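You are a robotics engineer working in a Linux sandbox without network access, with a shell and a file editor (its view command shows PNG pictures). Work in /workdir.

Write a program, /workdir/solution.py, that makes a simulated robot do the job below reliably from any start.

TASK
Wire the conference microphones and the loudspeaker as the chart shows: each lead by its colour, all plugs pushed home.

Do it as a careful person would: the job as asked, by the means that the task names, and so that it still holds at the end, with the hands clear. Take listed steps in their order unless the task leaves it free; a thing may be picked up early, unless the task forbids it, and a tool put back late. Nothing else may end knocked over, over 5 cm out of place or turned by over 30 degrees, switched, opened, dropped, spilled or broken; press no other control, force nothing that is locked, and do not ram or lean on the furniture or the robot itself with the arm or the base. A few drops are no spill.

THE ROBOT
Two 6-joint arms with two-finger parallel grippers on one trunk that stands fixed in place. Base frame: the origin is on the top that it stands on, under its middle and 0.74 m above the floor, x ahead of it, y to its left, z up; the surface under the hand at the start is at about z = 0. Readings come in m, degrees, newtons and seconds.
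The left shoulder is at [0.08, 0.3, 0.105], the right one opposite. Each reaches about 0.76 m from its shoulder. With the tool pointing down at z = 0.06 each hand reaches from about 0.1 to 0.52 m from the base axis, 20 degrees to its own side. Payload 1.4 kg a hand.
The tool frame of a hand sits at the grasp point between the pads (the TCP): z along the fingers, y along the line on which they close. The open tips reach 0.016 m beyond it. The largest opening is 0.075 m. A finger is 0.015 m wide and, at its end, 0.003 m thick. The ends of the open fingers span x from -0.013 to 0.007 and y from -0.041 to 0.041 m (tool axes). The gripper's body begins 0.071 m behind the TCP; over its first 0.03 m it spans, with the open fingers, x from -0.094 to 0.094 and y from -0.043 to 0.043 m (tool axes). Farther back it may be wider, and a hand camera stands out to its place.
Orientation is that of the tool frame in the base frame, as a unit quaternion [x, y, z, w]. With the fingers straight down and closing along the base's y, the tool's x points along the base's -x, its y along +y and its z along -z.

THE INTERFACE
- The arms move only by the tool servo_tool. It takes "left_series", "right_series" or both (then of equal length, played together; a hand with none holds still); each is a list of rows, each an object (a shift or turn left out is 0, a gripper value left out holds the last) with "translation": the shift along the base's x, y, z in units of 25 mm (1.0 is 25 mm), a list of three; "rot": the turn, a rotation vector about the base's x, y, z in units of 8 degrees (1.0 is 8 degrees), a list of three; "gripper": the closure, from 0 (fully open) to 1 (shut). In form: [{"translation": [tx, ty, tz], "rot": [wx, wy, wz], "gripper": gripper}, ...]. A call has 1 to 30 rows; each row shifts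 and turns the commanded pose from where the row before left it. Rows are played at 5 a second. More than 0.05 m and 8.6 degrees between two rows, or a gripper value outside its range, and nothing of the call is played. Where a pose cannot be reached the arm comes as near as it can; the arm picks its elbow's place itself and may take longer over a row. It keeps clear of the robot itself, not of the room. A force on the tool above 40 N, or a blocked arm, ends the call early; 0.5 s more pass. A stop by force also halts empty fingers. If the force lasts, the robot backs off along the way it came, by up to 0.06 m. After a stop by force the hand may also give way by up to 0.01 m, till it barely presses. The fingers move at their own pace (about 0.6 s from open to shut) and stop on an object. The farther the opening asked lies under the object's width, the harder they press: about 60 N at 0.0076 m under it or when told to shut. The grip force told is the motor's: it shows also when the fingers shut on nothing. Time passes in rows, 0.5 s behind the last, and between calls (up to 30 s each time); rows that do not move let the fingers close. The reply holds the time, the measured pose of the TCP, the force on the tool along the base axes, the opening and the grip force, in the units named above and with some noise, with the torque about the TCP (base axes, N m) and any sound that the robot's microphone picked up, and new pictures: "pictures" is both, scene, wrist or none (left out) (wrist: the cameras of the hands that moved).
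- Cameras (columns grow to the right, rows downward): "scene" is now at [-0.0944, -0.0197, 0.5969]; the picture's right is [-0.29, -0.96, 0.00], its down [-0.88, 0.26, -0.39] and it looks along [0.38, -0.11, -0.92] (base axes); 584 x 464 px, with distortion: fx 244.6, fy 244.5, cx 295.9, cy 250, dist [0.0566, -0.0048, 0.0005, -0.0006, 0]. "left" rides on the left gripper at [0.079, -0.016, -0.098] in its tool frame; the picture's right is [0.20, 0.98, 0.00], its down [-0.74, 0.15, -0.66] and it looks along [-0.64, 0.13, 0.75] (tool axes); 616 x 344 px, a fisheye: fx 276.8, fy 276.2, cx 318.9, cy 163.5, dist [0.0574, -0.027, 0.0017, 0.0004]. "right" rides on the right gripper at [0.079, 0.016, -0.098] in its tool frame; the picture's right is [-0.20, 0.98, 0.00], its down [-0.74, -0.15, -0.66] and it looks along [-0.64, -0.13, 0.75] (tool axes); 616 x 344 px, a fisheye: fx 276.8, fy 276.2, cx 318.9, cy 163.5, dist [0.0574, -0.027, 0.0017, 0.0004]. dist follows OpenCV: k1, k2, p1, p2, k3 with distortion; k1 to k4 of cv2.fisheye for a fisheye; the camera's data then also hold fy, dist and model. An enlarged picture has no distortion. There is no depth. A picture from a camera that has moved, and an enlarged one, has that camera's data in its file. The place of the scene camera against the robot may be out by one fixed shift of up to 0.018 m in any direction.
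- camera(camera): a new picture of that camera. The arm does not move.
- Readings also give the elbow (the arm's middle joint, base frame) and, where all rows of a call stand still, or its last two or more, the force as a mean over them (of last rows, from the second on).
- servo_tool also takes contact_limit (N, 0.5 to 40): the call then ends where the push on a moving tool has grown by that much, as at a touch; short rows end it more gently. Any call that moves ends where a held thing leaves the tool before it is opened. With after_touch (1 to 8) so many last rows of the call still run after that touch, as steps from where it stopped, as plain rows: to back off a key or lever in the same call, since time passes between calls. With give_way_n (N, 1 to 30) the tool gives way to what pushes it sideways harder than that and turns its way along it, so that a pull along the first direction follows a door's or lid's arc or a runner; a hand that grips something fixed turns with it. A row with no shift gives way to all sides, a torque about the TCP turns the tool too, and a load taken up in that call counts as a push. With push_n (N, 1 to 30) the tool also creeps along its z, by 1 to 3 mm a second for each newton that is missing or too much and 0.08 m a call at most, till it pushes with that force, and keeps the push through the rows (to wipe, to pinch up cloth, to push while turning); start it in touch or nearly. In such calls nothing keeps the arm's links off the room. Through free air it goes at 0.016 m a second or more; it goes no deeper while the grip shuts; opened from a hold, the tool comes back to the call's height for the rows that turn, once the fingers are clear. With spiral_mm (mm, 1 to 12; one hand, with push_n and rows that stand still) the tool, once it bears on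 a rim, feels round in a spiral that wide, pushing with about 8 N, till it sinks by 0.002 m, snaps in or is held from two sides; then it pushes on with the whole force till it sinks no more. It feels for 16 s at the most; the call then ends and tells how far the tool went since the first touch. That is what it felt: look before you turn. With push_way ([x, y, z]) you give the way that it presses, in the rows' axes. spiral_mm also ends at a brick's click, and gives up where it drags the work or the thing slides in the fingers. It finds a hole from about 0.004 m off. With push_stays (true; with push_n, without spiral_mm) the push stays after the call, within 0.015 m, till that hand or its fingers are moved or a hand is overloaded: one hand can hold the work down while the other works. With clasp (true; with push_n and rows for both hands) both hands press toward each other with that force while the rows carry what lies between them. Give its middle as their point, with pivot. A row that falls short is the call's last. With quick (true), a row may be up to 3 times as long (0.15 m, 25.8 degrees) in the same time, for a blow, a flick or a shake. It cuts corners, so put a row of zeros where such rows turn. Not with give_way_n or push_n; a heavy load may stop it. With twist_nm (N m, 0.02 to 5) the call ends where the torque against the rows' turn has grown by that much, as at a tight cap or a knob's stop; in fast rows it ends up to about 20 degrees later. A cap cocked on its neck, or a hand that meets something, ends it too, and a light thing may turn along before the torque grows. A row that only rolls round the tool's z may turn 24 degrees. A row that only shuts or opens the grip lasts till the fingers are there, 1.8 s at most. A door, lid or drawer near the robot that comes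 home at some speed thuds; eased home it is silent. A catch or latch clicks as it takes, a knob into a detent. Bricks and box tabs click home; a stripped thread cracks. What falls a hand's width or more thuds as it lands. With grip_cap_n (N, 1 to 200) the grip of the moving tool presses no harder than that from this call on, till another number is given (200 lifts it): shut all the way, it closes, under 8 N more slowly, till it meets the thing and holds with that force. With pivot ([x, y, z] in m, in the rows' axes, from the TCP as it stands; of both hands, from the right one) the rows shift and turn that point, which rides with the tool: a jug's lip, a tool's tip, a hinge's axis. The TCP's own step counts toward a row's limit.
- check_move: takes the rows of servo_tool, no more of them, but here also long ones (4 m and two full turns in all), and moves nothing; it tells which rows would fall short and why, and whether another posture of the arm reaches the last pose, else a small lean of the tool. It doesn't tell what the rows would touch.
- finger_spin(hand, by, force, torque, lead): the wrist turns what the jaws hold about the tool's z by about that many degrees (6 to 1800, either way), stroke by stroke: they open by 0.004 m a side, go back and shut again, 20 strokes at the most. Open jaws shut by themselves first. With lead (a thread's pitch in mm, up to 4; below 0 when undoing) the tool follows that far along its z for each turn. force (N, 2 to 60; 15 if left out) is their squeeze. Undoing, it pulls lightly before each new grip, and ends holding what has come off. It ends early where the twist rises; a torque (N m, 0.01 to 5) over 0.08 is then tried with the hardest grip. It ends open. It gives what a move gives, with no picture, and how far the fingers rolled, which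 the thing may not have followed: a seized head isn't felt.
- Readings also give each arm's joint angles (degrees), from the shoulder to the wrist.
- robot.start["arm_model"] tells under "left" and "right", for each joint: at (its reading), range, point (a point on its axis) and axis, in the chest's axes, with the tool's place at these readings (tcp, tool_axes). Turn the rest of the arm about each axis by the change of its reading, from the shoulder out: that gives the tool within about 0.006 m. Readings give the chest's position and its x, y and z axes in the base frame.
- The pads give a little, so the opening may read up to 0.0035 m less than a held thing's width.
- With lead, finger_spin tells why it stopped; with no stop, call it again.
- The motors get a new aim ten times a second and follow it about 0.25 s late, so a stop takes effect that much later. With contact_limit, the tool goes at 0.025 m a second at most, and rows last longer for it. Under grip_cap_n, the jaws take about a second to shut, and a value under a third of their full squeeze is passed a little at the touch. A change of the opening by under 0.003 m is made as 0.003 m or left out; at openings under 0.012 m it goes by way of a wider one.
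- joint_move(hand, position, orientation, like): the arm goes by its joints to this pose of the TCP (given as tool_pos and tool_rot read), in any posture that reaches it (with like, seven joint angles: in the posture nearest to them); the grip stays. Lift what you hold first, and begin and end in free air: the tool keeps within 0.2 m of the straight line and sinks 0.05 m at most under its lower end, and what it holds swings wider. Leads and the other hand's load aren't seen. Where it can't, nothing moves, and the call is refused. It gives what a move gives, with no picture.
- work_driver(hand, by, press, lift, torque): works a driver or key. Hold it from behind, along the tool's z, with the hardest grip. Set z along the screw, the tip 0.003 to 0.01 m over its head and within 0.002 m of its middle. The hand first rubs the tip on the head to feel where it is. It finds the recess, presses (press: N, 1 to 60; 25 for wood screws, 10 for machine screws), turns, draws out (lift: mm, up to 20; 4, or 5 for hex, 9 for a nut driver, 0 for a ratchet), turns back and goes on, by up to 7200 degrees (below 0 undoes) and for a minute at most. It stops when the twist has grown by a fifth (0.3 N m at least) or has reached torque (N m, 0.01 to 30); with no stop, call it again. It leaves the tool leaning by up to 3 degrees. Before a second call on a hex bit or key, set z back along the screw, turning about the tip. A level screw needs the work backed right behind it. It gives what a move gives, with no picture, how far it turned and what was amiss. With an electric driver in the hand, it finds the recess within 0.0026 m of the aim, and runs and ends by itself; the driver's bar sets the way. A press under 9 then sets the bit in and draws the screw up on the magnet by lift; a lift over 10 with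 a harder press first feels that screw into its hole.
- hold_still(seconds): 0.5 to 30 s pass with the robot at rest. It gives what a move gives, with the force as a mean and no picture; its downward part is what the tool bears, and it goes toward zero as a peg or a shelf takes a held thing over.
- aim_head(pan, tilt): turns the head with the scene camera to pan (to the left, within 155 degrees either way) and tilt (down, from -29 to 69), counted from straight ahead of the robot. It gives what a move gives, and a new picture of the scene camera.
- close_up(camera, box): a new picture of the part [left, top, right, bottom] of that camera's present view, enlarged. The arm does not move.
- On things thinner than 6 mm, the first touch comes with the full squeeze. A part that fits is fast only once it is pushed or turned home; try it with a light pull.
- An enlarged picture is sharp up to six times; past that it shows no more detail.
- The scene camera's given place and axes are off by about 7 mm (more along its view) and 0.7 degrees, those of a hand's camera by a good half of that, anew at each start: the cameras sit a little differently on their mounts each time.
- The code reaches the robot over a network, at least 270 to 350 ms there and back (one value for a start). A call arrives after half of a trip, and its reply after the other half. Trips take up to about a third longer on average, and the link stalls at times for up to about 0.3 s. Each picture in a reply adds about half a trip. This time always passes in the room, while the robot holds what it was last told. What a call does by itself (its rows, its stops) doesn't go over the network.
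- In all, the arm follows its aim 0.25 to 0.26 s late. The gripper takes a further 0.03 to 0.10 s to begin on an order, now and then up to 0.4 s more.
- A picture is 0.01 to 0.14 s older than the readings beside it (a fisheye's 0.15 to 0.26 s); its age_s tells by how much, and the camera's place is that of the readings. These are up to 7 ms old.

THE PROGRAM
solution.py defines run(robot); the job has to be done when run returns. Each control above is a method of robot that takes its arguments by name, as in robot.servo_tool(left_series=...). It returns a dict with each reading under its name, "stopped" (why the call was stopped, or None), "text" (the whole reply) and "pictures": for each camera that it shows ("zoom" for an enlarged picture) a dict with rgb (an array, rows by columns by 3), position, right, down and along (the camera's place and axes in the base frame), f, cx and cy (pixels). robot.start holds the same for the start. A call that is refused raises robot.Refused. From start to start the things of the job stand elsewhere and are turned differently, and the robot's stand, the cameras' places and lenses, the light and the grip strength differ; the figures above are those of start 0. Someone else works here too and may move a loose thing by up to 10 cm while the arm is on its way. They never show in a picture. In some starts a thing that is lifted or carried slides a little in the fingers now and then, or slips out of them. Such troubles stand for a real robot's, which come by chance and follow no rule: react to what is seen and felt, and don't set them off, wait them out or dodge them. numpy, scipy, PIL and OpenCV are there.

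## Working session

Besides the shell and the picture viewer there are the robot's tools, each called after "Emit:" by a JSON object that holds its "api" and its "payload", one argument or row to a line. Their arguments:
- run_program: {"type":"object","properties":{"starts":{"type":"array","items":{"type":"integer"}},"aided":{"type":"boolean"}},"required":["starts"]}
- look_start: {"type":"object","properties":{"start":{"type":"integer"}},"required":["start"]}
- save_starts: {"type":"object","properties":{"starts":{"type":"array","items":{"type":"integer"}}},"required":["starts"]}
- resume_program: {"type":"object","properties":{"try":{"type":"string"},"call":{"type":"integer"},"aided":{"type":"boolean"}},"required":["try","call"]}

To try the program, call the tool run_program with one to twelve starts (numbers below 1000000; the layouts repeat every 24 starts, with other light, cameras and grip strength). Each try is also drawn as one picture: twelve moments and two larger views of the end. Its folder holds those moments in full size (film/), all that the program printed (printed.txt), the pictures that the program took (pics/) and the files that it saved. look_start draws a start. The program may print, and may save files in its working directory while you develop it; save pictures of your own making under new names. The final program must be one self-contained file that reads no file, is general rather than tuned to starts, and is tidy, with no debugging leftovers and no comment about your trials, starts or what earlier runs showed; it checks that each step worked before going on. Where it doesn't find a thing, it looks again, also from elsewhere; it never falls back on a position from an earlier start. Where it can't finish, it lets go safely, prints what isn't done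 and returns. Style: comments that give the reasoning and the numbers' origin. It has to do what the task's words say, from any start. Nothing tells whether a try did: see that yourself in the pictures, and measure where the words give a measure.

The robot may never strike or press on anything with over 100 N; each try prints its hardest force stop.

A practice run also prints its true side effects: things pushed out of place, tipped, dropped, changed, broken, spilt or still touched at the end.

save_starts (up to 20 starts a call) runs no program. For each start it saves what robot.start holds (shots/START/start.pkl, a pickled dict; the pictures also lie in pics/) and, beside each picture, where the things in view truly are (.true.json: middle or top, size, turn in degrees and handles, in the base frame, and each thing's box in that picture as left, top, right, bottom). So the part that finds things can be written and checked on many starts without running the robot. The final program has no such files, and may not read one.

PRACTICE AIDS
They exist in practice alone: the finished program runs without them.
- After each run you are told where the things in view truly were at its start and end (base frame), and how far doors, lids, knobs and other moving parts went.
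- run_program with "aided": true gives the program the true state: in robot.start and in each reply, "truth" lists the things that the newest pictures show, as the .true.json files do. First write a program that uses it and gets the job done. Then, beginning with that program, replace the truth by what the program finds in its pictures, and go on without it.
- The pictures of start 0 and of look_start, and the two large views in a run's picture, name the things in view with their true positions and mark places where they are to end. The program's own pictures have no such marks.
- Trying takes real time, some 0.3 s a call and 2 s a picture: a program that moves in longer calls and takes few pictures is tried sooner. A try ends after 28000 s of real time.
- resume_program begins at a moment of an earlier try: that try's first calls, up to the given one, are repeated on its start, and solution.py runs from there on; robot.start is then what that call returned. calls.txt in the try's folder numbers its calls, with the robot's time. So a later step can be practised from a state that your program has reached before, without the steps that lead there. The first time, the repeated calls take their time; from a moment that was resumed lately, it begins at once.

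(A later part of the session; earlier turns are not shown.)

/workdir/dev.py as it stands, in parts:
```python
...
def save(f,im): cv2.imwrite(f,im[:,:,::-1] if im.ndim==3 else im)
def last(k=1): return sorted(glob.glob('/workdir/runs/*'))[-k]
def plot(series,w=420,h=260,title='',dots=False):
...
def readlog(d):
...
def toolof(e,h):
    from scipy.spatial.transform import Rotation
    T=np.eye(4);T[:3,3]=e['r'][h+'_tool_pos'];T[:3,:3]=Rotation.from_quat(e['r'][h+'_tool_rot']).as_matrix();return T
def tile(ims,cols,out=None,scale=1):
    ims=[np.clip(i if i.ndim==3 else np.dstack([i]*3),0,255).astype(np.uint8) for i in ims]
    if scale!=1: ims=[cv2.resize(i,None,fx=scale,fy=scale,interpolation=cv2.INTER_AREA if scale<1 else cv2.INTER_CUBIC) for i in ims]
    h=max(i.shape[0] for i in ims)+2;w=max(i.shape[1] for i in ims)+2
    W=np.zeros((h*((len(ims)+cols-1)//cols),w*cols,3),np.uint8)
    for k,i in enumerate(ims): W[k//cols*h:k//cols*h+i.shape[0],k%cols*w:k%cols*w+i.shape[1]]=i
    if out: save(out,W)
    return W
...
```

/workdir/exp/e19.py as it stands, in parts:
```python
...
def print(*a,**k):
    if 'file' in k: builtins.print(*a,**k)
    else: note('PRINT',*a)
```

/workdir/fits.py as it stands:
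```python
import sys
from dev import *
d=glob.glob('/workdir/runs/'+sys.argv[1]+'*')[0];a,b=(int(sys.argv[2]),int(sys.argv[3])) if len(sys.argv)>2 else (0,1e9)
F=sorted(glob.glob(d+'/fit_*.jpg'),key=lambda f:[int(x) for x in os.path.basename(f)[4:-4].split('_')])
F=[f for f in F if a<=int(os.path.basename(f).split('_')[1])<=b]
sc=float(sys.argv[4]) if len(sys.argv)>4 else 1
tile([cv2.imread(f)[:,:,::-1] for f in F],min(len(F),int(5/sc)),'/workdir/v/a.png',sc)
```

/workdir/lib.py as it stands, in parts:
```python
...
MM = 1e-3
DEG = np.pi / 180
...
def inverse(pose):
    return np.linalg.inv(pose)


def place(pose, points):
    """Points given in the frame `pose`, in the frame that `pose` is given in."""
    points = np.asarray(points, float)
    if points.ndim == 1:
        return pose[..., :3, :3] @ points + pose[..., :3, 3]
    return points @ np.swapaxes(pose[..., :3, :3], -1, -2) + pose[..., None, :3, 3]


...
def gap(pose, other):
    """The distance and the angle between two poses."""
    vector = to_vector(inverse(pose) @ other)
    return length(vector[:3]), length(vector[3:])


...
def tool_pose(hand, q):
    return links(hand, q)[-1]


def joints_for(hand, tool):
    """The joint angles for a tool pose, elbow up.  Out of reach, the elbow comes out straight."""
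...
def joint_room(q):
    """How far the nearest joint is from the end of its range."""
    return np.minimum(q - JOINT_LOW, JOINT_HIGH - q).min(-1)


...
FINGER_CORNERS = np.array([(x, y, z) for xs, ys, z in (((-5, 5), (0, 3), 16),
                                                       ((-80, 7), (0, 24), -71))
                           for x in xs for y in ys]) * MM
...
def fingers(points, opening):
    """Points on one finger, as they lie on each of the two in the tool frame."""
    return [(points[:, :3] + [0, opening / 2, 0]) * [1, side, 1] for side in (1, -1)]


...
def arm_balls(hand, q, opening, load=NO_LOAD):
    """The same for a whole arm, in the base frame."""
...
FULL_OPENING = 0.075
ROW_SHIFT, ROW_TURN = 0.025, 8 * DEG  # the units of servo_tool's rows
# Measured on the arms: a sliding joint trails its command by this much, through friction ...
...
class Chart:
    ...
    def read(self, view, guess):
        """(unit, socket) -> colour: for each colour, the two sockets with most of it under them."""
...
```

```bash
cd /workdir && cat > ends.py <<'P'
import sys
from dev import *
D=sorted(glob.glob('/workdir/runs/'+sys.argv[1]+'*'),key=lambda d:int(d.split('start')[1]))
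ims=[]
for d in D:
    f=sorted(glob.glob(d+'/end_*.jpg'))
    if f:
        im=cv2.imread(f[-1])[:,:,::-1].copy();im=cv2.resize(im,(480,480));cv2.putText(im,d.split('start')[1],(5,20),0,.7,(0,255,0),2);ims.append(im[60:420])
tile(ims,4,'v/a.png')
P
cat > sb.py <<'P'
import sys
from dev import *
ims=[]
for a in sys.argv[2:]:
    s,n=a.split(':');d=glob.glob(f'/workdir/runs/{sys.argv[1]}_start{s}')[0]
    f=min(glob.glob(d+'/setback_*.jpg'),key=lambda f:abs(int(f.split('_')[-1][:-4])-int(n)))
    im=cv2.imread(f)[:,:,::-1].copy();h=len(im);im=cv2.resize(im[h//6:-h//6,h//6:-h//6],(400,400));cv2.putText(im,a,(5,20),0,.7,(0,255,0),2);ims.append(im)
tile(ims,4,'v/a.png')
P
python3 sb.py 031 48:237 48:424 50:105 52:118 58:92 58:182 58:275 61:109 61:393 63:255 71:228 92:574
```

```text
(no output)
```

View /workdir/v/a.png

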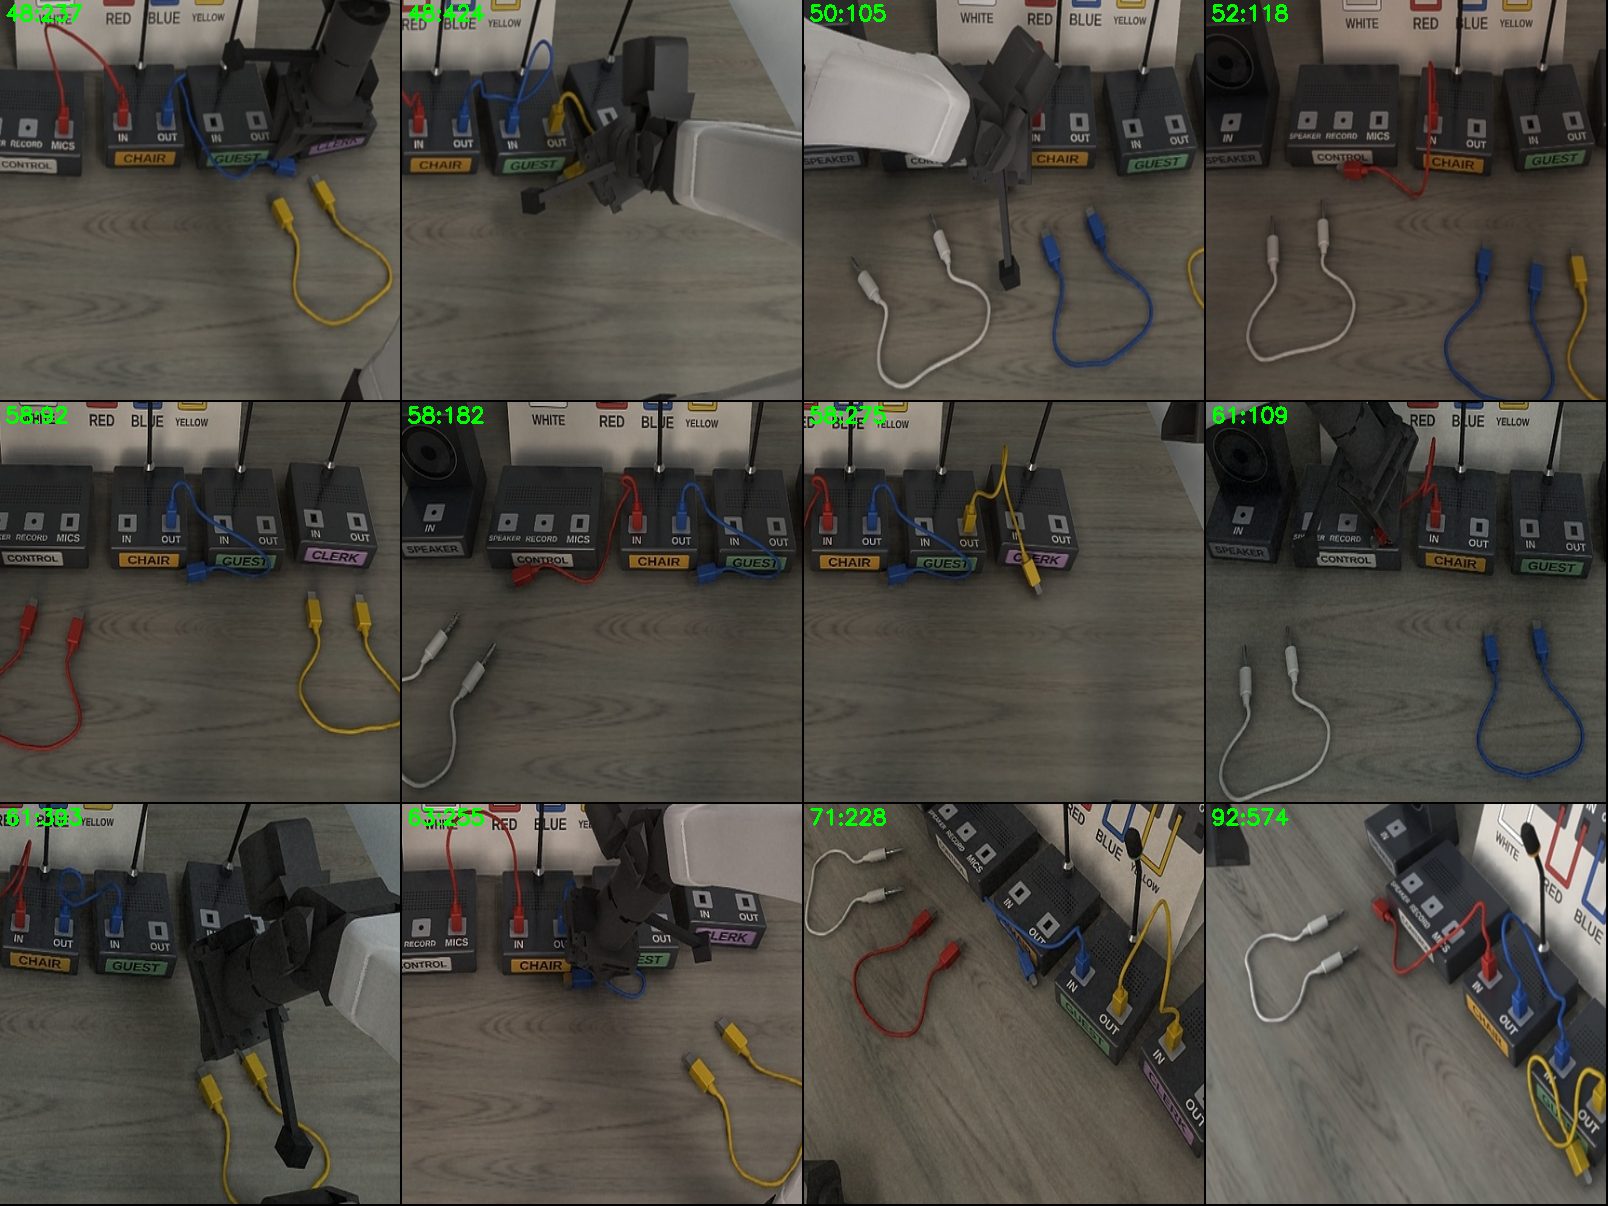

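```bash
cd /workdir && cat > ci.py <<'P'
# per look in close_in: plug pose in tool frame + tool z + force
import sys,lib
from dev import *
from lib import *
d=glob.glob('/workdir/runs/'+sys.argv[1])[0];a,b=int(sys.argv[2]),int(sys.argv[3])
L=readlog(d);cu=None;last={}
for e in L:
    if not a<=e['n']<=b: continue
    if e['name']=='close_up': cu=e
    if e['name']=='follow':
        h=e['hand'];G=tool_pose(h,e['path'][-1]);T=tool_pose(h,e['q1'])
        print(e['n'],'move miss',(T-G)[:3,3]*1e3,'%.1fdeg'%(gap(T,G)[1]/DEG),'tcp',T[:3,3]*1e3,'pitch %.0f'%(np.arccos(-T[2,2])/DEG))
    if e['name']=='locate' and cu and cu['k']['camera']!='scene':
        h=cu['k']['camera'];T=toolof(cu,h);P=inverse(T)@e['pose']
        print(e['n'],'   fit %.2f'%e['support'],P[:3,3]*1e3,'ax',P[:3,0]*100,'z %.1f'%(e['pose'][2,3]*1e3),'dip %.0f'%(-np.arcsin(e['pose'][2,0])/DEG),'F',cu['r'][h+'_force'])
P
python3 ci.py 031_start61 382 393;echo; python3 ci.py 031_start50 448 461; echo;python3 ci.py 031_start52 494 509; python3 fits.py 031_start50 448 485 0.8
```

```text
384 move miss [20.6 -0.2 33. ] 4.9deg tcp [ 224.3 -282.7  106.2] pitch 21
385    fit 0.97 [ 20.4   2.6 100.6] ax [-92.1   2.7  38.8] z 4.9 dip 2 F [2.9, 0.1, 4.1]
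386 move miss [21.6  6.6 44.2] 6.6deg tcp [ 251.  -274.    80.1] pitch 24
387    fit 0.93 [39.1  3.2 62.4] ax [-89.7  -1.3  44.3] z 7.1 dip 2 F [-0.3, 0.1, 2.6]
388 move miss [23.6  8.4 40.8] 6.4deg tcp [ 253.8 -269.5   78.8] pitch 24
389    fit 0.92 [41.3 -1.1 59.8] ax [-89.9  -3.6  43.6] z 7.3 dip 2 F [0.5, -2.0, 2.4]
390 move miss [24.7  7.8 34.1] 5.4deg tcp [ 255.9 -271.    72.3] pitch 24
391    fit 0.91 [39.5 -0.1 53.6] ax [-90.   -2.4  43.5] z 7.3 dip 2 F [-1.1, 0.9, 2.6]
392 move miss [27.7  4.  26.4] 4.8deg tcp [ 259.2 -275.1   64.7] pitch 22
393    fit 0.93 [36.   5.  47.5] ax [-91.2   3.   40.8] z 7.0 dip 2 F [1.4, 0.2, 2.8]

450 move miss [-1.8 -1.6  0.5] 1.3deg tcp [260.1  99.5  76.7] pitch 42
451    fit 0.87 [-28.1  -4.9  77.8] ax [71.8 -5.8 69.3] z 0.0 dip 2 F [-0.1, -1.2, -1.4]
452 move miss [-0.6  0.3  1.6] 0.7deg tcp [264.1 110.   26.6] pitch 39
453    fit 0.97 [ 1.8  1.7 35.1] ax [73.5  0.6 67.8] z 0.8 dip 3 F [0.4, 2.1, 0.8]
454 move miss [-4.3 -6.7  9.6] 1.7deg tcp [273.8 108.9  20.2] pitch 39
455    fit 0.91 [ 0.8 -3.  26.3] ax [74.9 -2.4 66.2] z 0.1 dip 3 F [-6.6, -2.6, 9.8]
456 move miss [-4.3 -3.8 10.9] 1.6deg tcp [274.9 112.1  20.7] pitch 38
457    fit 0.93 [-0.3 -2.1 25.3] ax [75.4 -0.5 65.7] z 0.4 dip 3 F [-7.9, -0.2, 14.8]
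458 move miss [-1.9 -5.9  9.6] 1.2deg tcp [278.3 109.8  19.8] pitch 38
459    fit 0.90 [-0.5 -4.7 24.6] ax [75.  -2.4 66.1] z 0.2 dip 3 F [-8.1, -4.0, 14.9]
460 move miss [-3.  -4.8  9.8] 1.7deg tcp [278.  112.3  19.7] pitch 38
461    fit 0.91 [-0.4 -3.4 24.4] ax [75.5 -1.5 65.6] z -0.1 dip 3 F [-10.7, -0.5, 22.5]

496 move miss [-1.7  1.6 -8.7] 0.9deg tcp [281.  213.9  73.7] pitch 32
497    fit 0.93 [-17.7  -5.7  68.2] ax [74.3 -1.7 66.9] z 6.7 dip 10 F [-0.7, 0.8, -1.8]
498 move miss [-0.9  1.5 -4.4] 1.0deg tcp [275.9 222.7  32.7] pitch 27
499    fit 0.95 [ 2.2  2.4 30.4] ax [80.1 -0.1 59.8] z 6.8 dip 9 F [0.5, -1.6, 0.1]
500 move miss [ 2.7 -2.5  0.4] 0.6deg tcp [280.5 218.4  37.5] pitch 27
501    fit 0.96 [ 2.1 -3.8 35.7] ax [80.3  0.1 59.6] z 6.7 dip 9 F [1.5, -2.0, 0.1]
502 move miss [-3.9  5.9  4.9] 1.8deg tcp [278.1 235.4  24.2] pitch 29
503    fit 0.75 [-2.4  2.9 19.6] ax [78.9 -6.5 61.1] z 5.9 dip 8 F [-1.5, 1.1, 3.1]
504 move miss [-2.   3.8  5.6] 1.7deg tcp [279.  237.8  23.9] pitch 30
505    fit 0.79 [-4.3  4.1 17.9] ax [77.6 -4.3 62.9] z 6.1 dip 9 F [-1.1, -1.2, 4.2]
506 move miss [-2.1  3.9  5.3] 1.0deg tcp [280.3 238.1  23.9] pitch 30
507    fit 0.81 [-4.   4.  18.3] ax [79.4 -3.4 60.7] z 5.7 dip 8 F [-1.4, 1.6, 5.7]
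508 move miss [-2.1  2.3  8.4] 1.5deg tcp [282.3 236.7  26.3] pitch 32
509    fit 0.86 [-5.   4.6 20.4] ax [77.9 -3.6 62.6] z 5.7 dip 8 F [-2.0, 0.0, 6.3]
```

View /workdir/v/a.png

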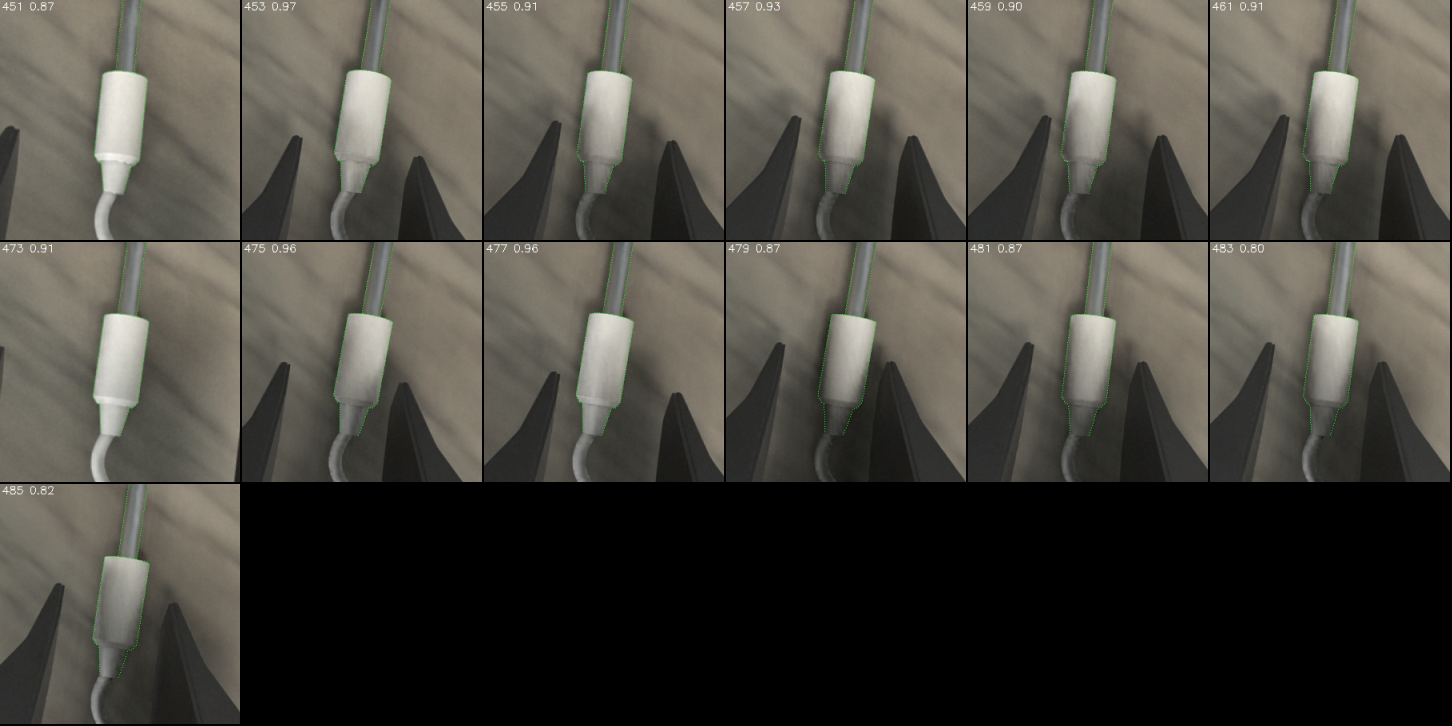

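```bash
cd /workdir && cat > drift.py <<'P'
import sys,lib,re
from dev import *
from lib import *
from collections import Counter
C=Counter()
for d in sorted(glob.glob('/workdir/runs/'+sys.argv[1]+'*')):
    prev={'left':0,'right':0};txt=''
    for e in readlog(d):
        if e['name']=='servo_tool':
            txt=e['r']['text'];F=e['r']
            for l in txt.split('\n'):
                if not re.match(r'(t|left_\w+|right_\w+|left_joint angles|right_joint angles|chest \w+|head pan, tilt):',l): C[re.sub(r'[-\d.]+','#',l)[:150].replace('left','H').replace('right','H')]+=1
        if e['name']=='follow':
            h=e['hand'];G=tool_pose(h,e['path'][-1]);T=tool_pose(h,e['q1']);m=gap(T,G)[0]*1e3
            if m>22 and prev[h]<10: print(d[-2:],e['n'],h,'%.0f'%m,(e['path'][-1]-e['q1'])/DEG,'room %.1f'%(joint_room(e['path']).min()/DEG),len(e['path']),F[h+'_force'])
            prev[h]=m
for k,v in C.most_common(25): print(v,k)
P
python3 drift.py 031; python3 sb.py 031 50:461 52:509 59:453 61:579
```

```text
48 230 right 27 [-0.6  1.8  1.6 -2.5 -5.2 -0.7] room 23.0 4 [-2.3, 2.5, 9.2]
50 400 left 27 [-1.3 -1.5 -0.5 -1.9 -2.7 -1.9] room 18.6 17 [4.2, 0.5, 0.0]
50 899 left 23 [ 1.9  2.8  2.1 -6.8  1.3  2.6] room 38.4 3 [-8.3, -8.0, 21.5]
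50 973 left 28 [ 1.4  3.1  2.2 -4.4 -0.2  0. ] room 22.5 5 [-6.2, -6.4, 18.9]
52 821 left 22 [ 0.3  2.4  2.7  0.2  0.2 -0.8] room 33.0 5 [2.1, -7.4, 25.5]
58 487 left 49 [ -2.9  33.8 -22.9  10.1   6.4  47.3] room 16.2 13 [-1.5, 2.1, -4.1]
58 763 right 40 [ 15.4   6.8  -7.9  22.3   3.5 -25.6] room 9.3 6 [3.0, -3.8, -0.3]
59 202 left 32 [ 1.7 -1.6 -0.1  3.3  3.2 -1.3] room 12.3 7 [0.5, -5.9, -2.1]
59 452 left 28 [ 1.5  4.1  1.8 -9.7 -0.5  3.5] room 39.2 2 [-8.5, -6.9, 32.2]
61 384 right 39 [ 1.6 -0.7  7.2 -2.  -0.5  0.5] room 16.8 10 [2.9, 0.1, 4.1]
61 656 left 30 [  1.9   5.7   5.1 -10.9  -0.4  -3.7] room 12.3 4 [-2.4, 0.1, 2.2]
61 703 left 48 [  4.2   9.2   7.4 -16.6  -1.2  -6.6] room 12.0 4 [-2.0, 0.0, 2.1]
61 1013 left 43 [-2.4  4.6  0.2 -6.1  4.9 -2.7] room 18.6 7 [-11.1, 11.9, 19.7]
63 312 right 36 [ 2.3  9.  -0.2 -9.1  0.3 -5.5] room 32.6 4 [-0.7, -2.1, 2.8]
63 626 left 22 [ 0.8  3.   2.4 -7.5  1.5  1.5] room 36.3 2 [-11.1, -4.7, 30.2]
63 669 left 28 [ 1.   3.4  3.3 -7.9  1.5  1.1] room 28.6 2 [-7.4, -6.5, 26.6]
63 769 right 41 [ 0.  -2.6 -2.  -2.8 -0.8  0.8] room 36.5 5 [2.6, -0.5, -10.6]
63 817 right 25 [ 0.8  0.7  2.1  2.6  0.8 -1.4] room 22.7 21 [1.8, 2.4, 2.2]
63 1001 right 36 [-2.7 -0.6  7.  -4.1  0.7 -0. ] room 19.5 10 [2.8, 2.1, 3.1]
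92 1055 right 38 [ 0.7 -4.8 11.9 -9.8  9.   3.6] room 15.5 11 [2.9, -1.6, 2.7]
92 1106 left 49 [-0.1 -3.7 -2.6 -0.4 -1.9  2.2] room 57.9 5 [3.3, -0.8, -12.7]
5134 H joints allow a turn about the tool's z of: [#, #]
2208 stops so far: #, the hardest at # N
1618 H_mean force: [#, #, #]
1073 stops so far: #
58 heard: snap
46 H hand out of reach, approached as far as the arm can: row # (row #: the arm would meet the robot's body; short by # m and # degrees)
41 stopped in row # (H hand): the arm was blocked; the commanded pose is now the measured one
23 stopped in row # (H hand): the force on the tool passed its limit at # N (the readings are from after the stop); the commanded pose is now the meas
14 the H forearm leant on something, up to # N
12 H hand out of reach, approached as far as the arm can: row # (row #: joint # at its end (# is at the shoulder); short by # m and # degrees)
10 stopped in row # (H hand): the force on the tool passed its limit at # N (the readings are from after the stop); the commanded pose is now the mea
3 the H wrist leant on something, up to # N
2 stopped in row # (H hand): the arm was blocked (forearm on something outside); the commanded pose is now the measured one
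2 stopped in row # (H hand): the held thing H the tool; the commanded pose is now the measured one
2 heard: pop
1 H hand out of reach, approached as far as the arm can: row # (row #: the arm would meet the other arm; short by # m and # degrees)
```

View /workdir/v/a.png

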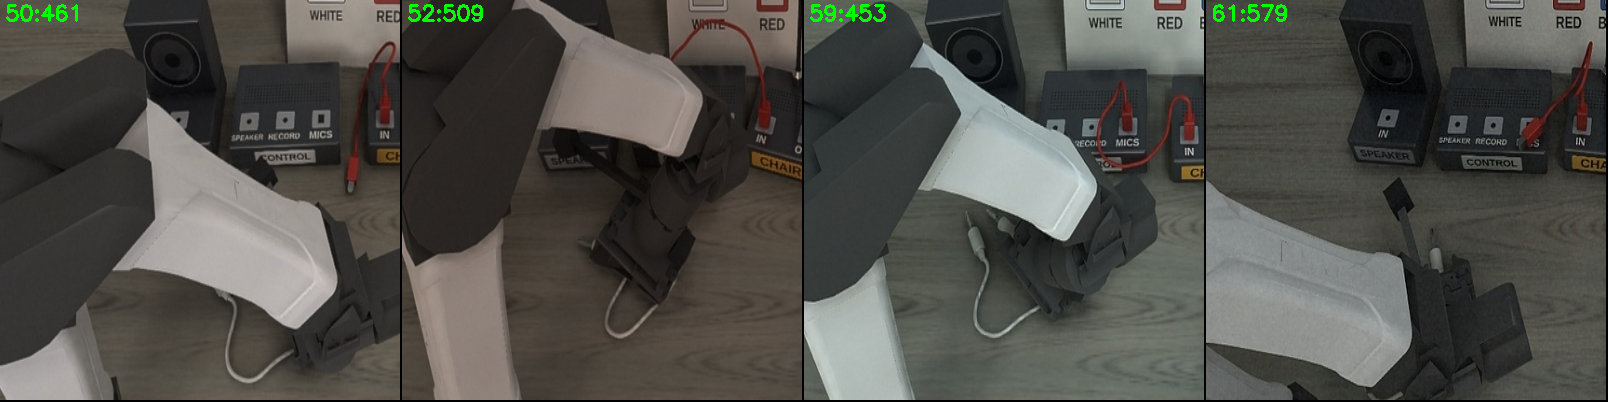

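```bash
cd /workdir && cat > t30.py <<'P'
import sys,lib,re
from dev import *
from lib import *
for d in sorted(glob.glob('/workdir/runs/031*')):
    L=readlog(d);N=open(d+'/notes.txt').read()
    fails=[int(n) for n in re.findall(r'\[(\d+)\] SETBACK the \w+ hand does not get',N)];oks=[int(n)-1 for n in re.findall(r'\[(\d+)\] take',N)]
    cu=None;last={}
    for e in L:
        if e['name']=='close_up': cu=e
        if e['name']=='locate' and e['shape']=='white' and cu['k']['camera']!='scene' and e['n'] in fails+oks: last[e['n']]=(e,cu)
    k=0
    for n,(e,cu) in last.items():
        h=cu['k']['camera'];T=toolof(cu,h);P=inverse(T)@e['pose'];lean=np.arctan2(P[2,0],-P[0,0])/DEG
        if not 120<lean<156 or e['support']<.75: continue
        k+=n in fails
        if k>3 and n in fails: continue
        z0=e['pose'][2,3]-.0075;o=cu['r'][h+'_opening']
        tip=min(place(T,f)[:4,2].min() for f in fingers(FINGER_CORNERS,o))-z0
        body=place(T,np.array([[-94,43,-71],[-94,-43,-71]])*MM)[:,2].min()-z0
        c,r=arm_balls(h,joints_for(h,T),o)
        print(d[-2:],n,'FAIL' if n in fails else 'ok  ','lean %.0f dip %.0f tilt %.0f tip %.0f body %.0f wrist %.0f'%(lean,-np.arcsin(e['pose'][2,0])/DEG,np.arcsin(T[2,1])/DEG,tip*1e3,body*1e3,((c[9:14,2]-r[9:14]).min()-z0)*1e3),P[:3,3]*1e3,'Fz',cu['r'][h+'_force'][2],'Tq',(T[:3,:3].T@cu['r'][h+'_wrist_torque']))
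P
python3 t30.py; for a in 59:561:628 63:1044:1098; do IFS=: read s a b <<< "$a"; awk -F'[][]' -v a=$a -v b=$b '$2>=a && $2<=b' runs/031_start$s/notes.txt | grep -v 'fit' | cut -c1-110 | sed 's/  */ /g' | tr '\n' ' '; echo; done
```

```text
48 545 FAIL lean 138 dip 2 tilt 3 tip 16 body 23 wrist 63 [-8.4  7.3 25.9] Fz 8.9 Tq [ 0.2 -1.   0.1]
48 570 FAIL lean 147 dip 1 tilt 7 tip 8 body 34 wrist 74 [-3.9 10.8 21.5] Fz -1.4 Tq [0.2 0.1 0.1]
48 596 FAIL lean 143 dip 1 tilt 0 tip 8 body 24 wrist 62 [-2.8  1.7 17.9] Fz 4.2 Tq [ 0.1 -0.3 -0. ]
48 646 ok   lean 150 dip 0 tilt -2 tip 1 body 32 wrist 69 [-1.3 -1.2 11.6] Fz 0.0 Tq [0. 0. 0.]
48 969 ok   lean 153 dip 9 tilt 8 tip 1 body 50 wrist 87 [ 4.1 -0.7 14.5] Fz 1.7 Tq [ 0.  0. -0.]
50 461 FAIL lean 139 dip 3 tilt 5 tip 10 body 22 wrist 63 [-0.4 -3.4 24.4] Fz 22.5 Tq [ 0.8 -2.2  0.2]
50 485 FAIL lean 142 dip 3 tilt -9 tip 8 body 24 wrist 67 [-2.9  2.5 20.6] Fz 7.4 Tq [-0.3 -0.6  0.1]
50 531 FAIL lean 138 dip 3 tilt -4 tip 12 body 22 wrist 62 [-1.6 -5.3 27.1] Fz 20.1 Tq [-0.7 -1.8  0.3]
52 509 FAIL lean 141 dip 8 tilt -11 tip 8 body 34 wrist 77 [-5.   4.6 20.4] Fz 6.3 Tq [-0. -0. -0.]
52 533 ok   lean 142 dip 8 tilt 3 tip 6 body 35 wrist 73 [-3.1  1.4 17.1] Fz 4.6 Tq [-0.1 -0.1 -0. ]
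52 661 FAIL lean 133 dip 3 tilt 1 tip 14 body 15 wrist 53 [ -2.6 -13.4  28. ] Fz 25.0 Tq [-0.1 -2.9  0.3]
52 709 FAIL lean 140 dip -1 tilt -4 tip 10 body 17 wrist 57 [ 2.  -8.6 28.2] Fz 22.7 Tq [-1.2 -2.3  0.3]
56 604 ok   lean 149 dip 2 tilt -16 tip 1 body 27 wrist 72 [-0.6  3.3 15.6] Fz 3.9 Tq [-0.1 -0.  -0. ]
56 633 FAIL lean 147 dip 5 tilt 14 tip 22 body 55 wrist 98 [ 2.2 -0.7 41.4] Fz 3.2 Tq [-0.1  0.  -0. ]
56 876 FAIL lean 142 dip 1 tilt -5 tip 9 body 21 wrist 62 [-1.2 -0.7 22.5] Fz 9.0 Tq [-0.8 -0.6  0.1]
58 886 ok   lean 151 dip -1 tilt 3 tip 1 body 30 wrist 68 [ 1.9  0.3 13.5] Fz 1.3 Tq [ 0. -0. -0.]
59 453 FAIL lean 134 dip 1 tilt -1 tip 18 body 15 wrist 53 [-9.4 -2.1 27. ] Fz 32.2 Tq [ 0.5 -3.4  0.8]
59 479 FAIL lean 138 dip 1 tilt -7 tip 7 body 12 wrist 54 [-1.  -4.6 22.6] Fz 19.2 Tq [-1.  -1.8  0.3]
59 553 FAIL lean 137 dip 2 tilt 0 tip 11 body 18 wrist 56 [ 1.   0.5 26.3] Fz 17.4 Tq [ 0.4 -1.8  0.2]
59 577 ok   lean 143 dip 2 tilt 5 tip 5 body 23 wrist 63 [ 0.9  0.4 19.1] Fz 12.5 Tq [ 0.3 -1.5  0.2]
61 663 FAIL lean 143 dip 1 tilt 0 tip 50 body 67 wrist 105 [-15.1   1.6  61.2] Fz 1.8 Tq [ 0.  -0.1  0.1]
61 710 FAIL lean 137 dip 1 tilt 0 tip 65 body 70 wrist 108 [-27.7   2.4  73.6] Fz -3.6 Tq [-0.1 -0.   0. ]
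63 458 FAIL lean 137 dip -2 tilt -3 tip 13 body 10 wrist 50 [-4.1 -3.5 26. ] Fz 25.6 Tq [-0.9 -2.7  0.4]
63 485 FAIL lean 137 dip -2 tilt -0 tip 11 body 12 wrist 50 [-1.2 -3.4 25.3] Fz 20.6 Tq [-0.8 -2.2  0.4]
63 507 ok   lean 149 dip -1 tilt 9 tip -0 body 23 wrist 65 [-0.6 -1.1 13.1] Fz 0.6 Tq [-0. -0.  0.]
63 627 FAIL lean 134 dip -1 tilt -2 tip 18 body 11 wrist 50 [-9.5 -0.3 27.8] Fz 30.2 Tq [-1.2 -3.6  0.7]
63 1054 ok   lean 141 dip -1 tilt 5 tip 1 body 9 wrist 50 [ 0.4  1.2 15.2] Fz 4.0 Tq [ 0.1 -0.5  0.2]
71 442 FAIL lean 138 dip 1 tilt -7 tip 12 body 16 wrist 58 [-2.1  2.1 27.1] Fz 11.7 Tq [-0.3 -1.1 -0.1]
71 468 FAIL lean 150 dip 1 tilt -19 tip 1 body 24 wrist 69 [-1.9 -0.2 17.6] Fz 1.6 Tq [-0.1  0.   0. ]
71 522 FAIL lean 150 dip 1 tilt -8 tip 9 body 37 wrist 78 [ 3.9  1.4 25.4] Fz -0.3 Tq [-0. -0.  0.]
71 540 ok   lean 150 dip 1 tilt -0 tip 2 body 34 wrist 70 [ 0.4 -1.  12.9] Fz -0.6 Tq [-0. -0.  0.]
92 710 FAIL lean 137 dip 2 tilt 7 tip 14 body 19 wrist 61 [-6.8 10.7 28.2] Fz 14.1 Tq [ 0.6 -1.4 -0.1]
92 739 FAIL lean 138 dip 1 tilt 9 tip 13 body 18 wrist 61 [-2.7 -2.6 28.5] Fz 22.6 Tq [ 1.  -2.2 -0.7]
92 767 ok   lean 151 dip 1 tilt -2 tip 0 body 33 wrist 70 [ 2.  -1.2 12.7] Fz 1.4 Tq [ 0. -0. -0.]
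92 801 ok   lean 150 dip 7 tilt -13 tip -1 body 39 wrist 80 [-0.1  1.2 13.6] Fz 0.0 Tq [-0.1 -0.  -0. ]
92 830 ok   lean 150 dip 11 tilt -9 tip 0 body 51 wrist 87 [-0.1 -0.8 13.1] Fz -0.4 Tq [-0.  0. -0.]
92 928 ok   lean 143 dip 1 tilt -1 tip 5 body 22 wrist 60 [ 0.6  2.1 17.3] Fz 2.3 Tq [ 0.1 -0.2 -0.1]
92 1258 FAIL lean 142 dip -1 tilt 7 tip 9 body 16 wrist 58 [-3.1 -4.9 21.7] Fz 7.6 Tq [ 0.5 -1.  -0.3]
[561] CHECKPOINT [561] CONNECT ('SPEAKER', 'IN') t=1138 [563] loose [366 266 7](53,-1,0) [349 305 7](29,0,0) [563] pick left t=1138 [578] take left body 13.0 [ 0.9 0.4 19.1] lean 143 [579] run t=1182 [582] tip [-39.4 -27.5 53.4] axis [ 3.7 -2.4] yaw -88.2 [585] tip [-4.8 2.6 5.4] axis [ 3.1 -0.1] yaw -89.6 [587] tip [ 4. 0.7 -1.4] axis [10.5 0.3] yaw -90.1 [589] tip [ 2.7 -1.2 4.4] axis [-1.8 -0.4] yaw -89.3 [591] tip [-2.3 0.2 -8.9] axis [4.7 0.3] yaw -90.0 [593] press 8 [-2.0, -0.6, 7.3] z 72.9 [594] press 11 [-1.3, 0.8, 10.3] z 71.8 [595] press 14 [0.5, -0.3, 12.6] z 71.1 [596] press 17 [1.9, -0.1, 15.7] z 70.6 [597] EXTRA stopped in row 3 (left hand): the arm was blocked; the commanded pose is now the measured one {'st [598] press 0 [-1.8, 0.3, 1.3] z 73.9 [598] NOT HOME ('SPEAKER', 'IN') t=1227 [600] tip [-7.6 1.3 2. ] axis [-2. 0.5] yaw -90.4 [603] tip [-2.9 -0.1 3.7] axis [ 2.4 -0.1] yaw -90.2 [605] tip [-0.5 0.2 1.4] axis [3.2 0. ] yaw -90.0 [607] tip [2.8 0.1 1.9] axis [3.6 0.1] yaw -90.4 [609] tip [ 1.3 0.3 -6.6] axis [11.5 0.5] yaw -89.7 [611] press 8 [-0.2, -0.6, 8.5] z 79.6 [612] press 11 [1.4, -0.6, 11.2] z 79.5 [613] press 14 [-0.7, -0.5, 11.2] z 78.7 [614] press 17 [-0.7, -0.8, 14.8] z 78.2 [615] press 20 [-0.8, -0.2, 16.9] z 77.9 [616] press 23 [0.5, 0.4, 17.5] z 73.3 [617] press 26 [1.3, -0.8, 21.3] z 71.3 [618] press 29 [0.5, -0.5, 23.6] z 69.5 [619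] EXTRA stopped in row 3 (left hand): the force on the tool passed its limit at 40 N (the readings are fro [620] press 0 [-1.7, 0.1, 2.9] z 67.4 [620] HOME ('SPEAKER', 'IN') t=1269 [620] let_go left t=1269 [628] CHECKPOINT [628] CONNECT ('CONTROL', 'SPEAKER') t=1276 
[1044] CHECKPOINT [1044] CONNECT ('CONTROL', 'SPEAKER') t=1888 [1046] loose [362 190 7](59,0,0) [298 236 7](61,0,0) [1046] pick left t=1888 [1055] take left body 12.8 [ 0.4 1.2 15.2] lean 141 [1056] run t=1919 [1058] tip [-62.5 32.4 40.2] axis [-13. 0.8] yaw -91.2 [1061] tip [4.4 2.7 6.1] axis [3.8 0.8] yaw -89.9 [1063] tip [9.5 0.5 6.5] axis [9.4 0.1] yaw -89.9 [1065] tip [2.9 0.2 5.6] axis [ 4. -0.2] yaw -89.7 [1067] tip [-1.3 -0.1 -6.2] axis [7.4 0.5] yaw -90.1 [1069] press 8 [1.9, 0.9, 6.5] z 80.8 [1070] press 11 [1.2, 0.2, 9.8] z 79.8 [1071] press 14 [1.1, -0.6, 11.1] z 78.8 [1072] EXTRA stopped in row 3 (left hand): the arm was blocked; the commanded pose is now the measured one {'s [1073] press 0 [0.6, 0.6, 0.7] z 82.2 [1073] NOT HOME ('CONTROL', 'SPEAKER') t=1959 [1075] tip [-9.5 3.1 1.8] axis [-2.7 0.9] yaw -90.1 [1078] tip [-0.4 1.5 6.8] axis [2.9 0.1] yaw -90.5 [1080] tip [1.7 0.3 2.4] axis [3.3 0.3] yaw -90.3 [1082] tip [ 0.8 0. -6.3] axis [8.7 0. ] yaw -89.7 [1084] press 8 [-2.0, 0.3, 7.0] z 84.4 [1085] press 11 [-0.5, 0.8, 8.4] z 83.4 [1086] press 14 [-1.0, -0.5, 13.3] z 82.3 [1087] press 17 [0.7, 0.3, 15.8] z 81.7 [1088] press 20 [1.2, -1.2, 17.3] z 78.2 [1089] EXTRA None {'heard': 'snap'} [1089] press 23 [5.1, -0.9, 16.0] z 67.0 [1090] press 0 [-0.5, -0.1, 2.8] z 72.8 [1090] HOME ('CONTROL', 'SPEAKER') t=1993 [1090] let_go left t=1993 [1098] CHECKPOINT [1098] CONNECT ('SPEAKER', 'IN') t=2001 
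```

```bash
cd /workdir && cat > t31.py <<'P'
import sys,lib,re
from dev import *
from lib import *
ims=[]
for d in sorted(glob.glob('/workdir/runs/031*')):
    L=readlog(d);N=open(d+'/notes.txt').read()
    fails=[int(n) for n in re.findall(r'\[(\d+)\] SETBACK the \w+ (?:hand does not get|camera does not show the)',N)]
    cu=None;last={};fo=None
    for e in L:
        if e['name']=='close_up': cu=e
        if e['name']=='follow': fo=e
        if e['name']=='servo_tool': sv=e
        if e['name']=='locate' and e['shape']!='white' and cu['k']['camera']!='scene' and e['n'] in fails: last[e['n']]=(e,cu,fo,sv)
    for n,(e,cu,fo,sv) in last.items():
        if n>620: continue
        h=cu['k']['camera'];T=toolof(cu,h);P=inverse(T)@e['pose'];lean=np.arctan2(P[2,0],-P[0,0])/DEG
        G=tool_pose(h,fo['path'][-1])
        print(d[-2:],n,'%.2f'%e['support'],'lean %.0f dip %.0f tilt %.0f'%(lean,-np.arcsin(e['pose'][2,0])/DEG,np.arcsin(T[2,1])/DEG),np.rint(P[:3,3]*1e3).astype(int),'miss',np.rint((T-G)[:3,3]*1e3).astype(int),'Fz %.0f'%cu['r'][h+'_force'][2],'REACH' if 'reach' in sv['r']['text'] else '')
        im=cv2.imread(sorted(glob.glob(d+'/fit_%03d_*'%n))[-1])[:,:,::-1].copy();cv2.putText(im,d[-2:],(250,20),0,.7,(0,255,255),2);ims.append(im)
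tile(ims,7,'v/a.png',.75)
P
python3 t31.py
```

```text
48 237 0.68 lean 13 dip 12 tilt 4 [-25   0  50] miss [ 0 20 16] Fz 19 
48 424 0.53 lean -157 dip 6 tilt 31 [12  4 27] miss [-2  0 -3] Fz 0 
48 461 0.60 lean -154 dip 2 tilt 17 [11 -6 14] miss [1 8 4] Fz 2 
48 490 0.87 lean -157 dip 3 tilt 14 [23  4 20] miss [1 0 0] Fz -1 
48 519 0.60 lean -160 dip 16 tilt 15 [14  3 26] miss [-3  3 -1] Fz 0 
50 105 0.43 lean 59 dip 18 tilt -5 [-1  2 19] miss [0 0 0] Fz -1 
50 125 0.68 lean 59 dip 67 tilt -25 [-10   3  43] miss [0 1 2] Fz -1 
50 153 0.67 lean 55 dip 61 tilt -34 [3 4 5] miss [ 0  0 -2] Fz -1 
50 188 0.66 lean 57 dip 34 tilt 5 [ 3 10 15] miss [-5 -1  0] Fz 0 
52 109 0.44 lean 151 dip 71 tilt 11 [ 1 -1 20] miss [ 0 -2  0] Fz 0 
52 222 0.47 lean 21 dip 28 tilt -11 [-22  -3  31] miss [0 3 1] Fz 1 
52 311 0.94 lean 21 dip -0 tilt 2 [ 4 -2 11] miss [4 2 0] Fz 1 
55 168 0.53 lean 29 dip 30 tilt 5 [19 -1 -2] miss [-3  7 17] Fz 3 
55 233 0.34 lean 93 dip 24 tilt -3 [ 3 13 18] miss [ 0  1 -2] Fz -0 
56 354 0.78 lean 169 dip 5 tilt 5 [-3 -3 16] miss [-4  0  3] Fz 4 
58 315 0.59 lean 168 dip 43 tilt -36 [-8 -3 16] miss [-8 -1 -4] Fz 2 
61 109 0.65 lean -165 dip 8 tilt -18 [-15   7  26] miss [ 3  1 -2] Fz 0 
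61 136 0.62 lean -163 dip 18 tilt -25 [-16  10  32] miss [4 0 1] Fz 0 
61 159 0.92 lean 178 dip 30 tilt 22 [15 -8 -1] miss [0 3 6] Fz 2 
61 183 0.45 lean 61 dip 54 tilt -22 [ 15 -19  17] miss [2 0 1] Fz 1 
61 304 0.78 lean -11 dip 36 tilt -2 [-7 -1 18] miss [ 1 -1  8] Fz 7 
61 393 0.93 lean 24 dip 2 tilt -2 [36  5 47] miss [28  4 26] Fz 3 REACH
61 413 0.91 lean 25 dip 2 tilt -3 [38 11 49] miss [28 -1 29] Fz 3 REACH
61 433 0.92 lean 24 dip 2 tilt -1 [35  2 50] miss [25  6 28] Fz 2 REACH
61 453 0.92 lean 25 dip 2 tilt -2 [36  4 54] miss [24  4 32] Fz 3 REACH
61 483 0.89 lean 21 dip 2 tilt -1 [ 4  1 20] miss [2 0 7] Fz 0 
63 255 0.63 lean 32 dip 10 tilt -11 [-8  2 18] miss [-1 -2 -2] Fz 2 
63 283 0.74 lean 30 dip 13 tilt -13 [-16  -4  18] miss [-2  1  1] Fz -0 
63 319 0.96 lean 19 dip -2 tilt 0 [-23  -5  59] miss [-27 -13  17] Fz 2 REACH
63 414 0.28 lean 93 dip 75 tilt 26 [-3 -1 33] miss [1 0 1] Fz -0 
92 109 0.22 lean 53 dip 67 tilt -4 [-55  74  74] miss [1 0 2] Fz 0 
92 132 0.69 lean 180 dip 1 tilt -5 [17  1 18] miss [ 1 -3  6] Fz 5 
92 154 0.87 lean 175 dip 0 tilt 13 [16  1 23] miss [-1  3  6] Fz 4 
92 597 0.86 lean -1 dip -4 tilt -24 [-20   0  21] miss [-2  2  8] Fz 8 
92 617 0.91 lean -1 dip 0 tilt -31 [-17   7  40] miss [2 1 8] Fz 0 
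```

View /workdir/v/a.png

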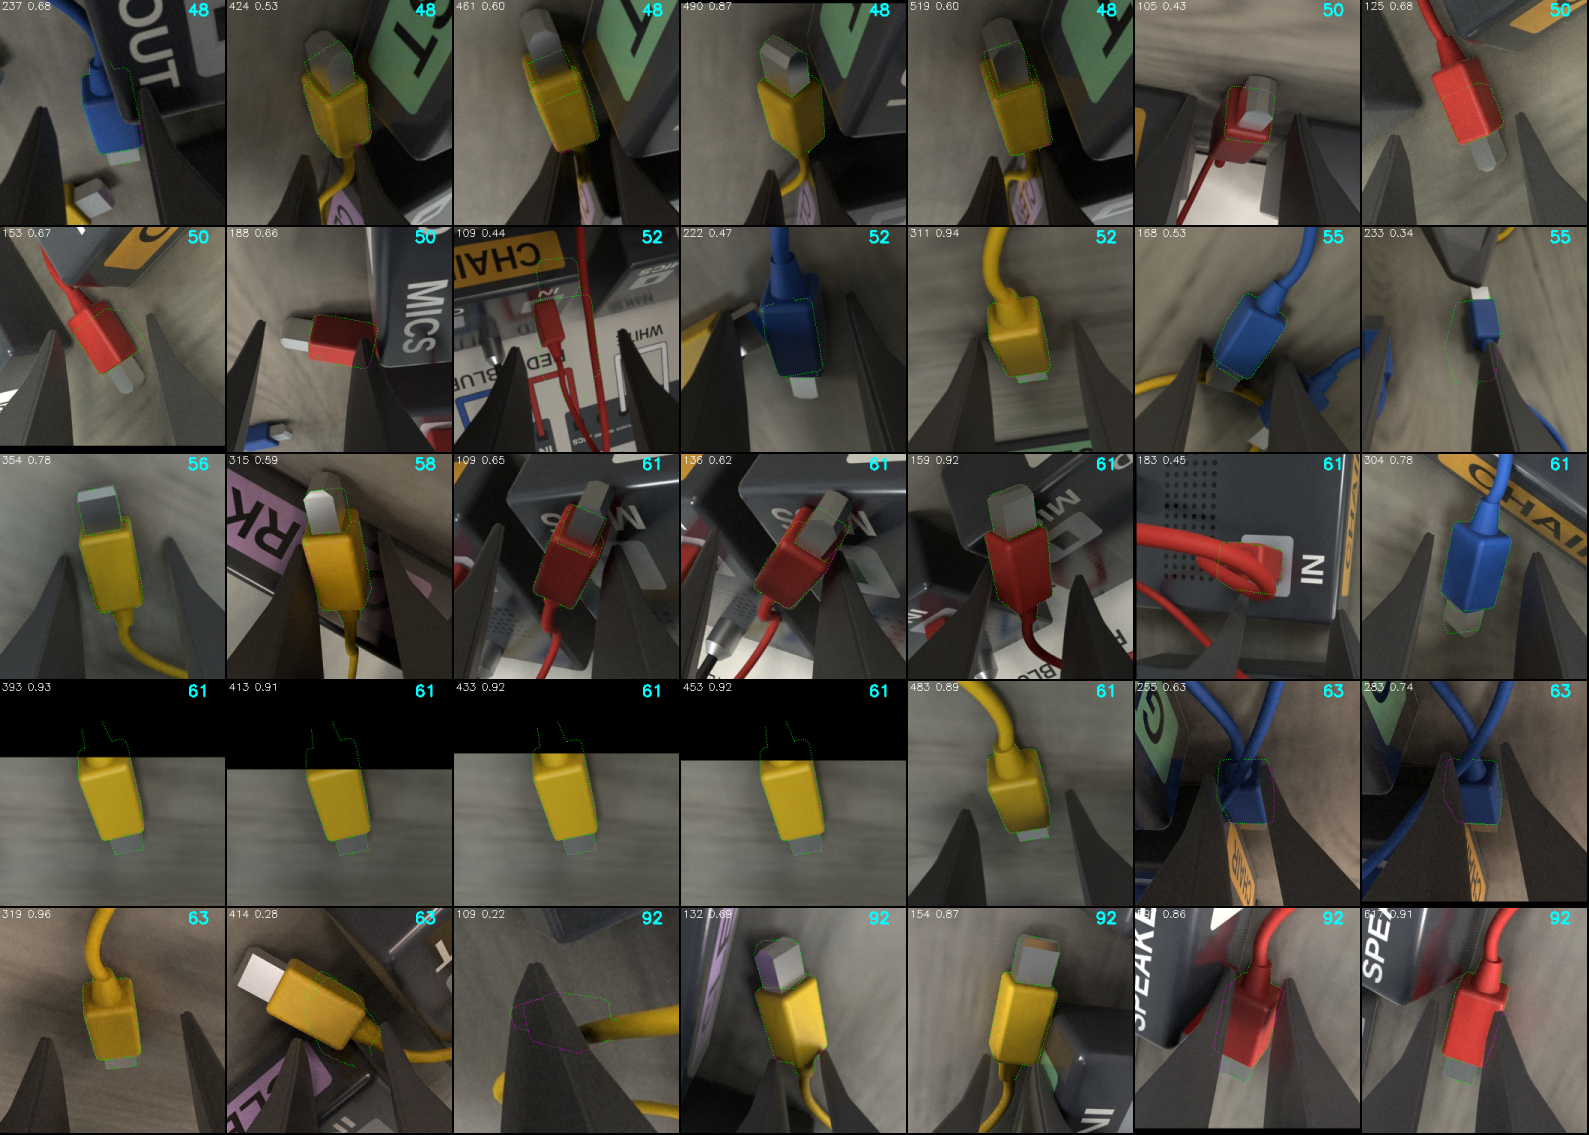

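```bash
cd /workdir && ls runs/031_start49/film; grep -v fit runs/031_start49/notes.txt | cut -c1-100; python3 - <<'P'
from dev import *
F=sorted(glob.glob('runs/031_start49/film/*'))
ims=[cv2.imread(f)[:,:,::-1] for f in F[6:12]];print(ims[0].shape)
tile(ims,3,'v/a.png',520/ims[0].shape[1])
P
```

```text
00_0s.png
01_7s.png
02_19s.png
03_24s.png
04_33s.png
05_38s.png
06_53s.png
07_59s.png
08_76s.png
09_82s.png
10_93s.png
11_95s.png
[28] CHECKPOINT
[28] CONNECT ('CHAIR', 'IN') t=28
[30] loose [303  65   7](7,0,0) [300 137   7](7,1,2)
[30] pick right t=28
[41] take right body 16.0 [ 0.6  1.2 12.7] lean 20
[42] shake_free right t=62
[44] pass_to left nose t=70
[55] END 0 t=93
(400, 640, 3)
```

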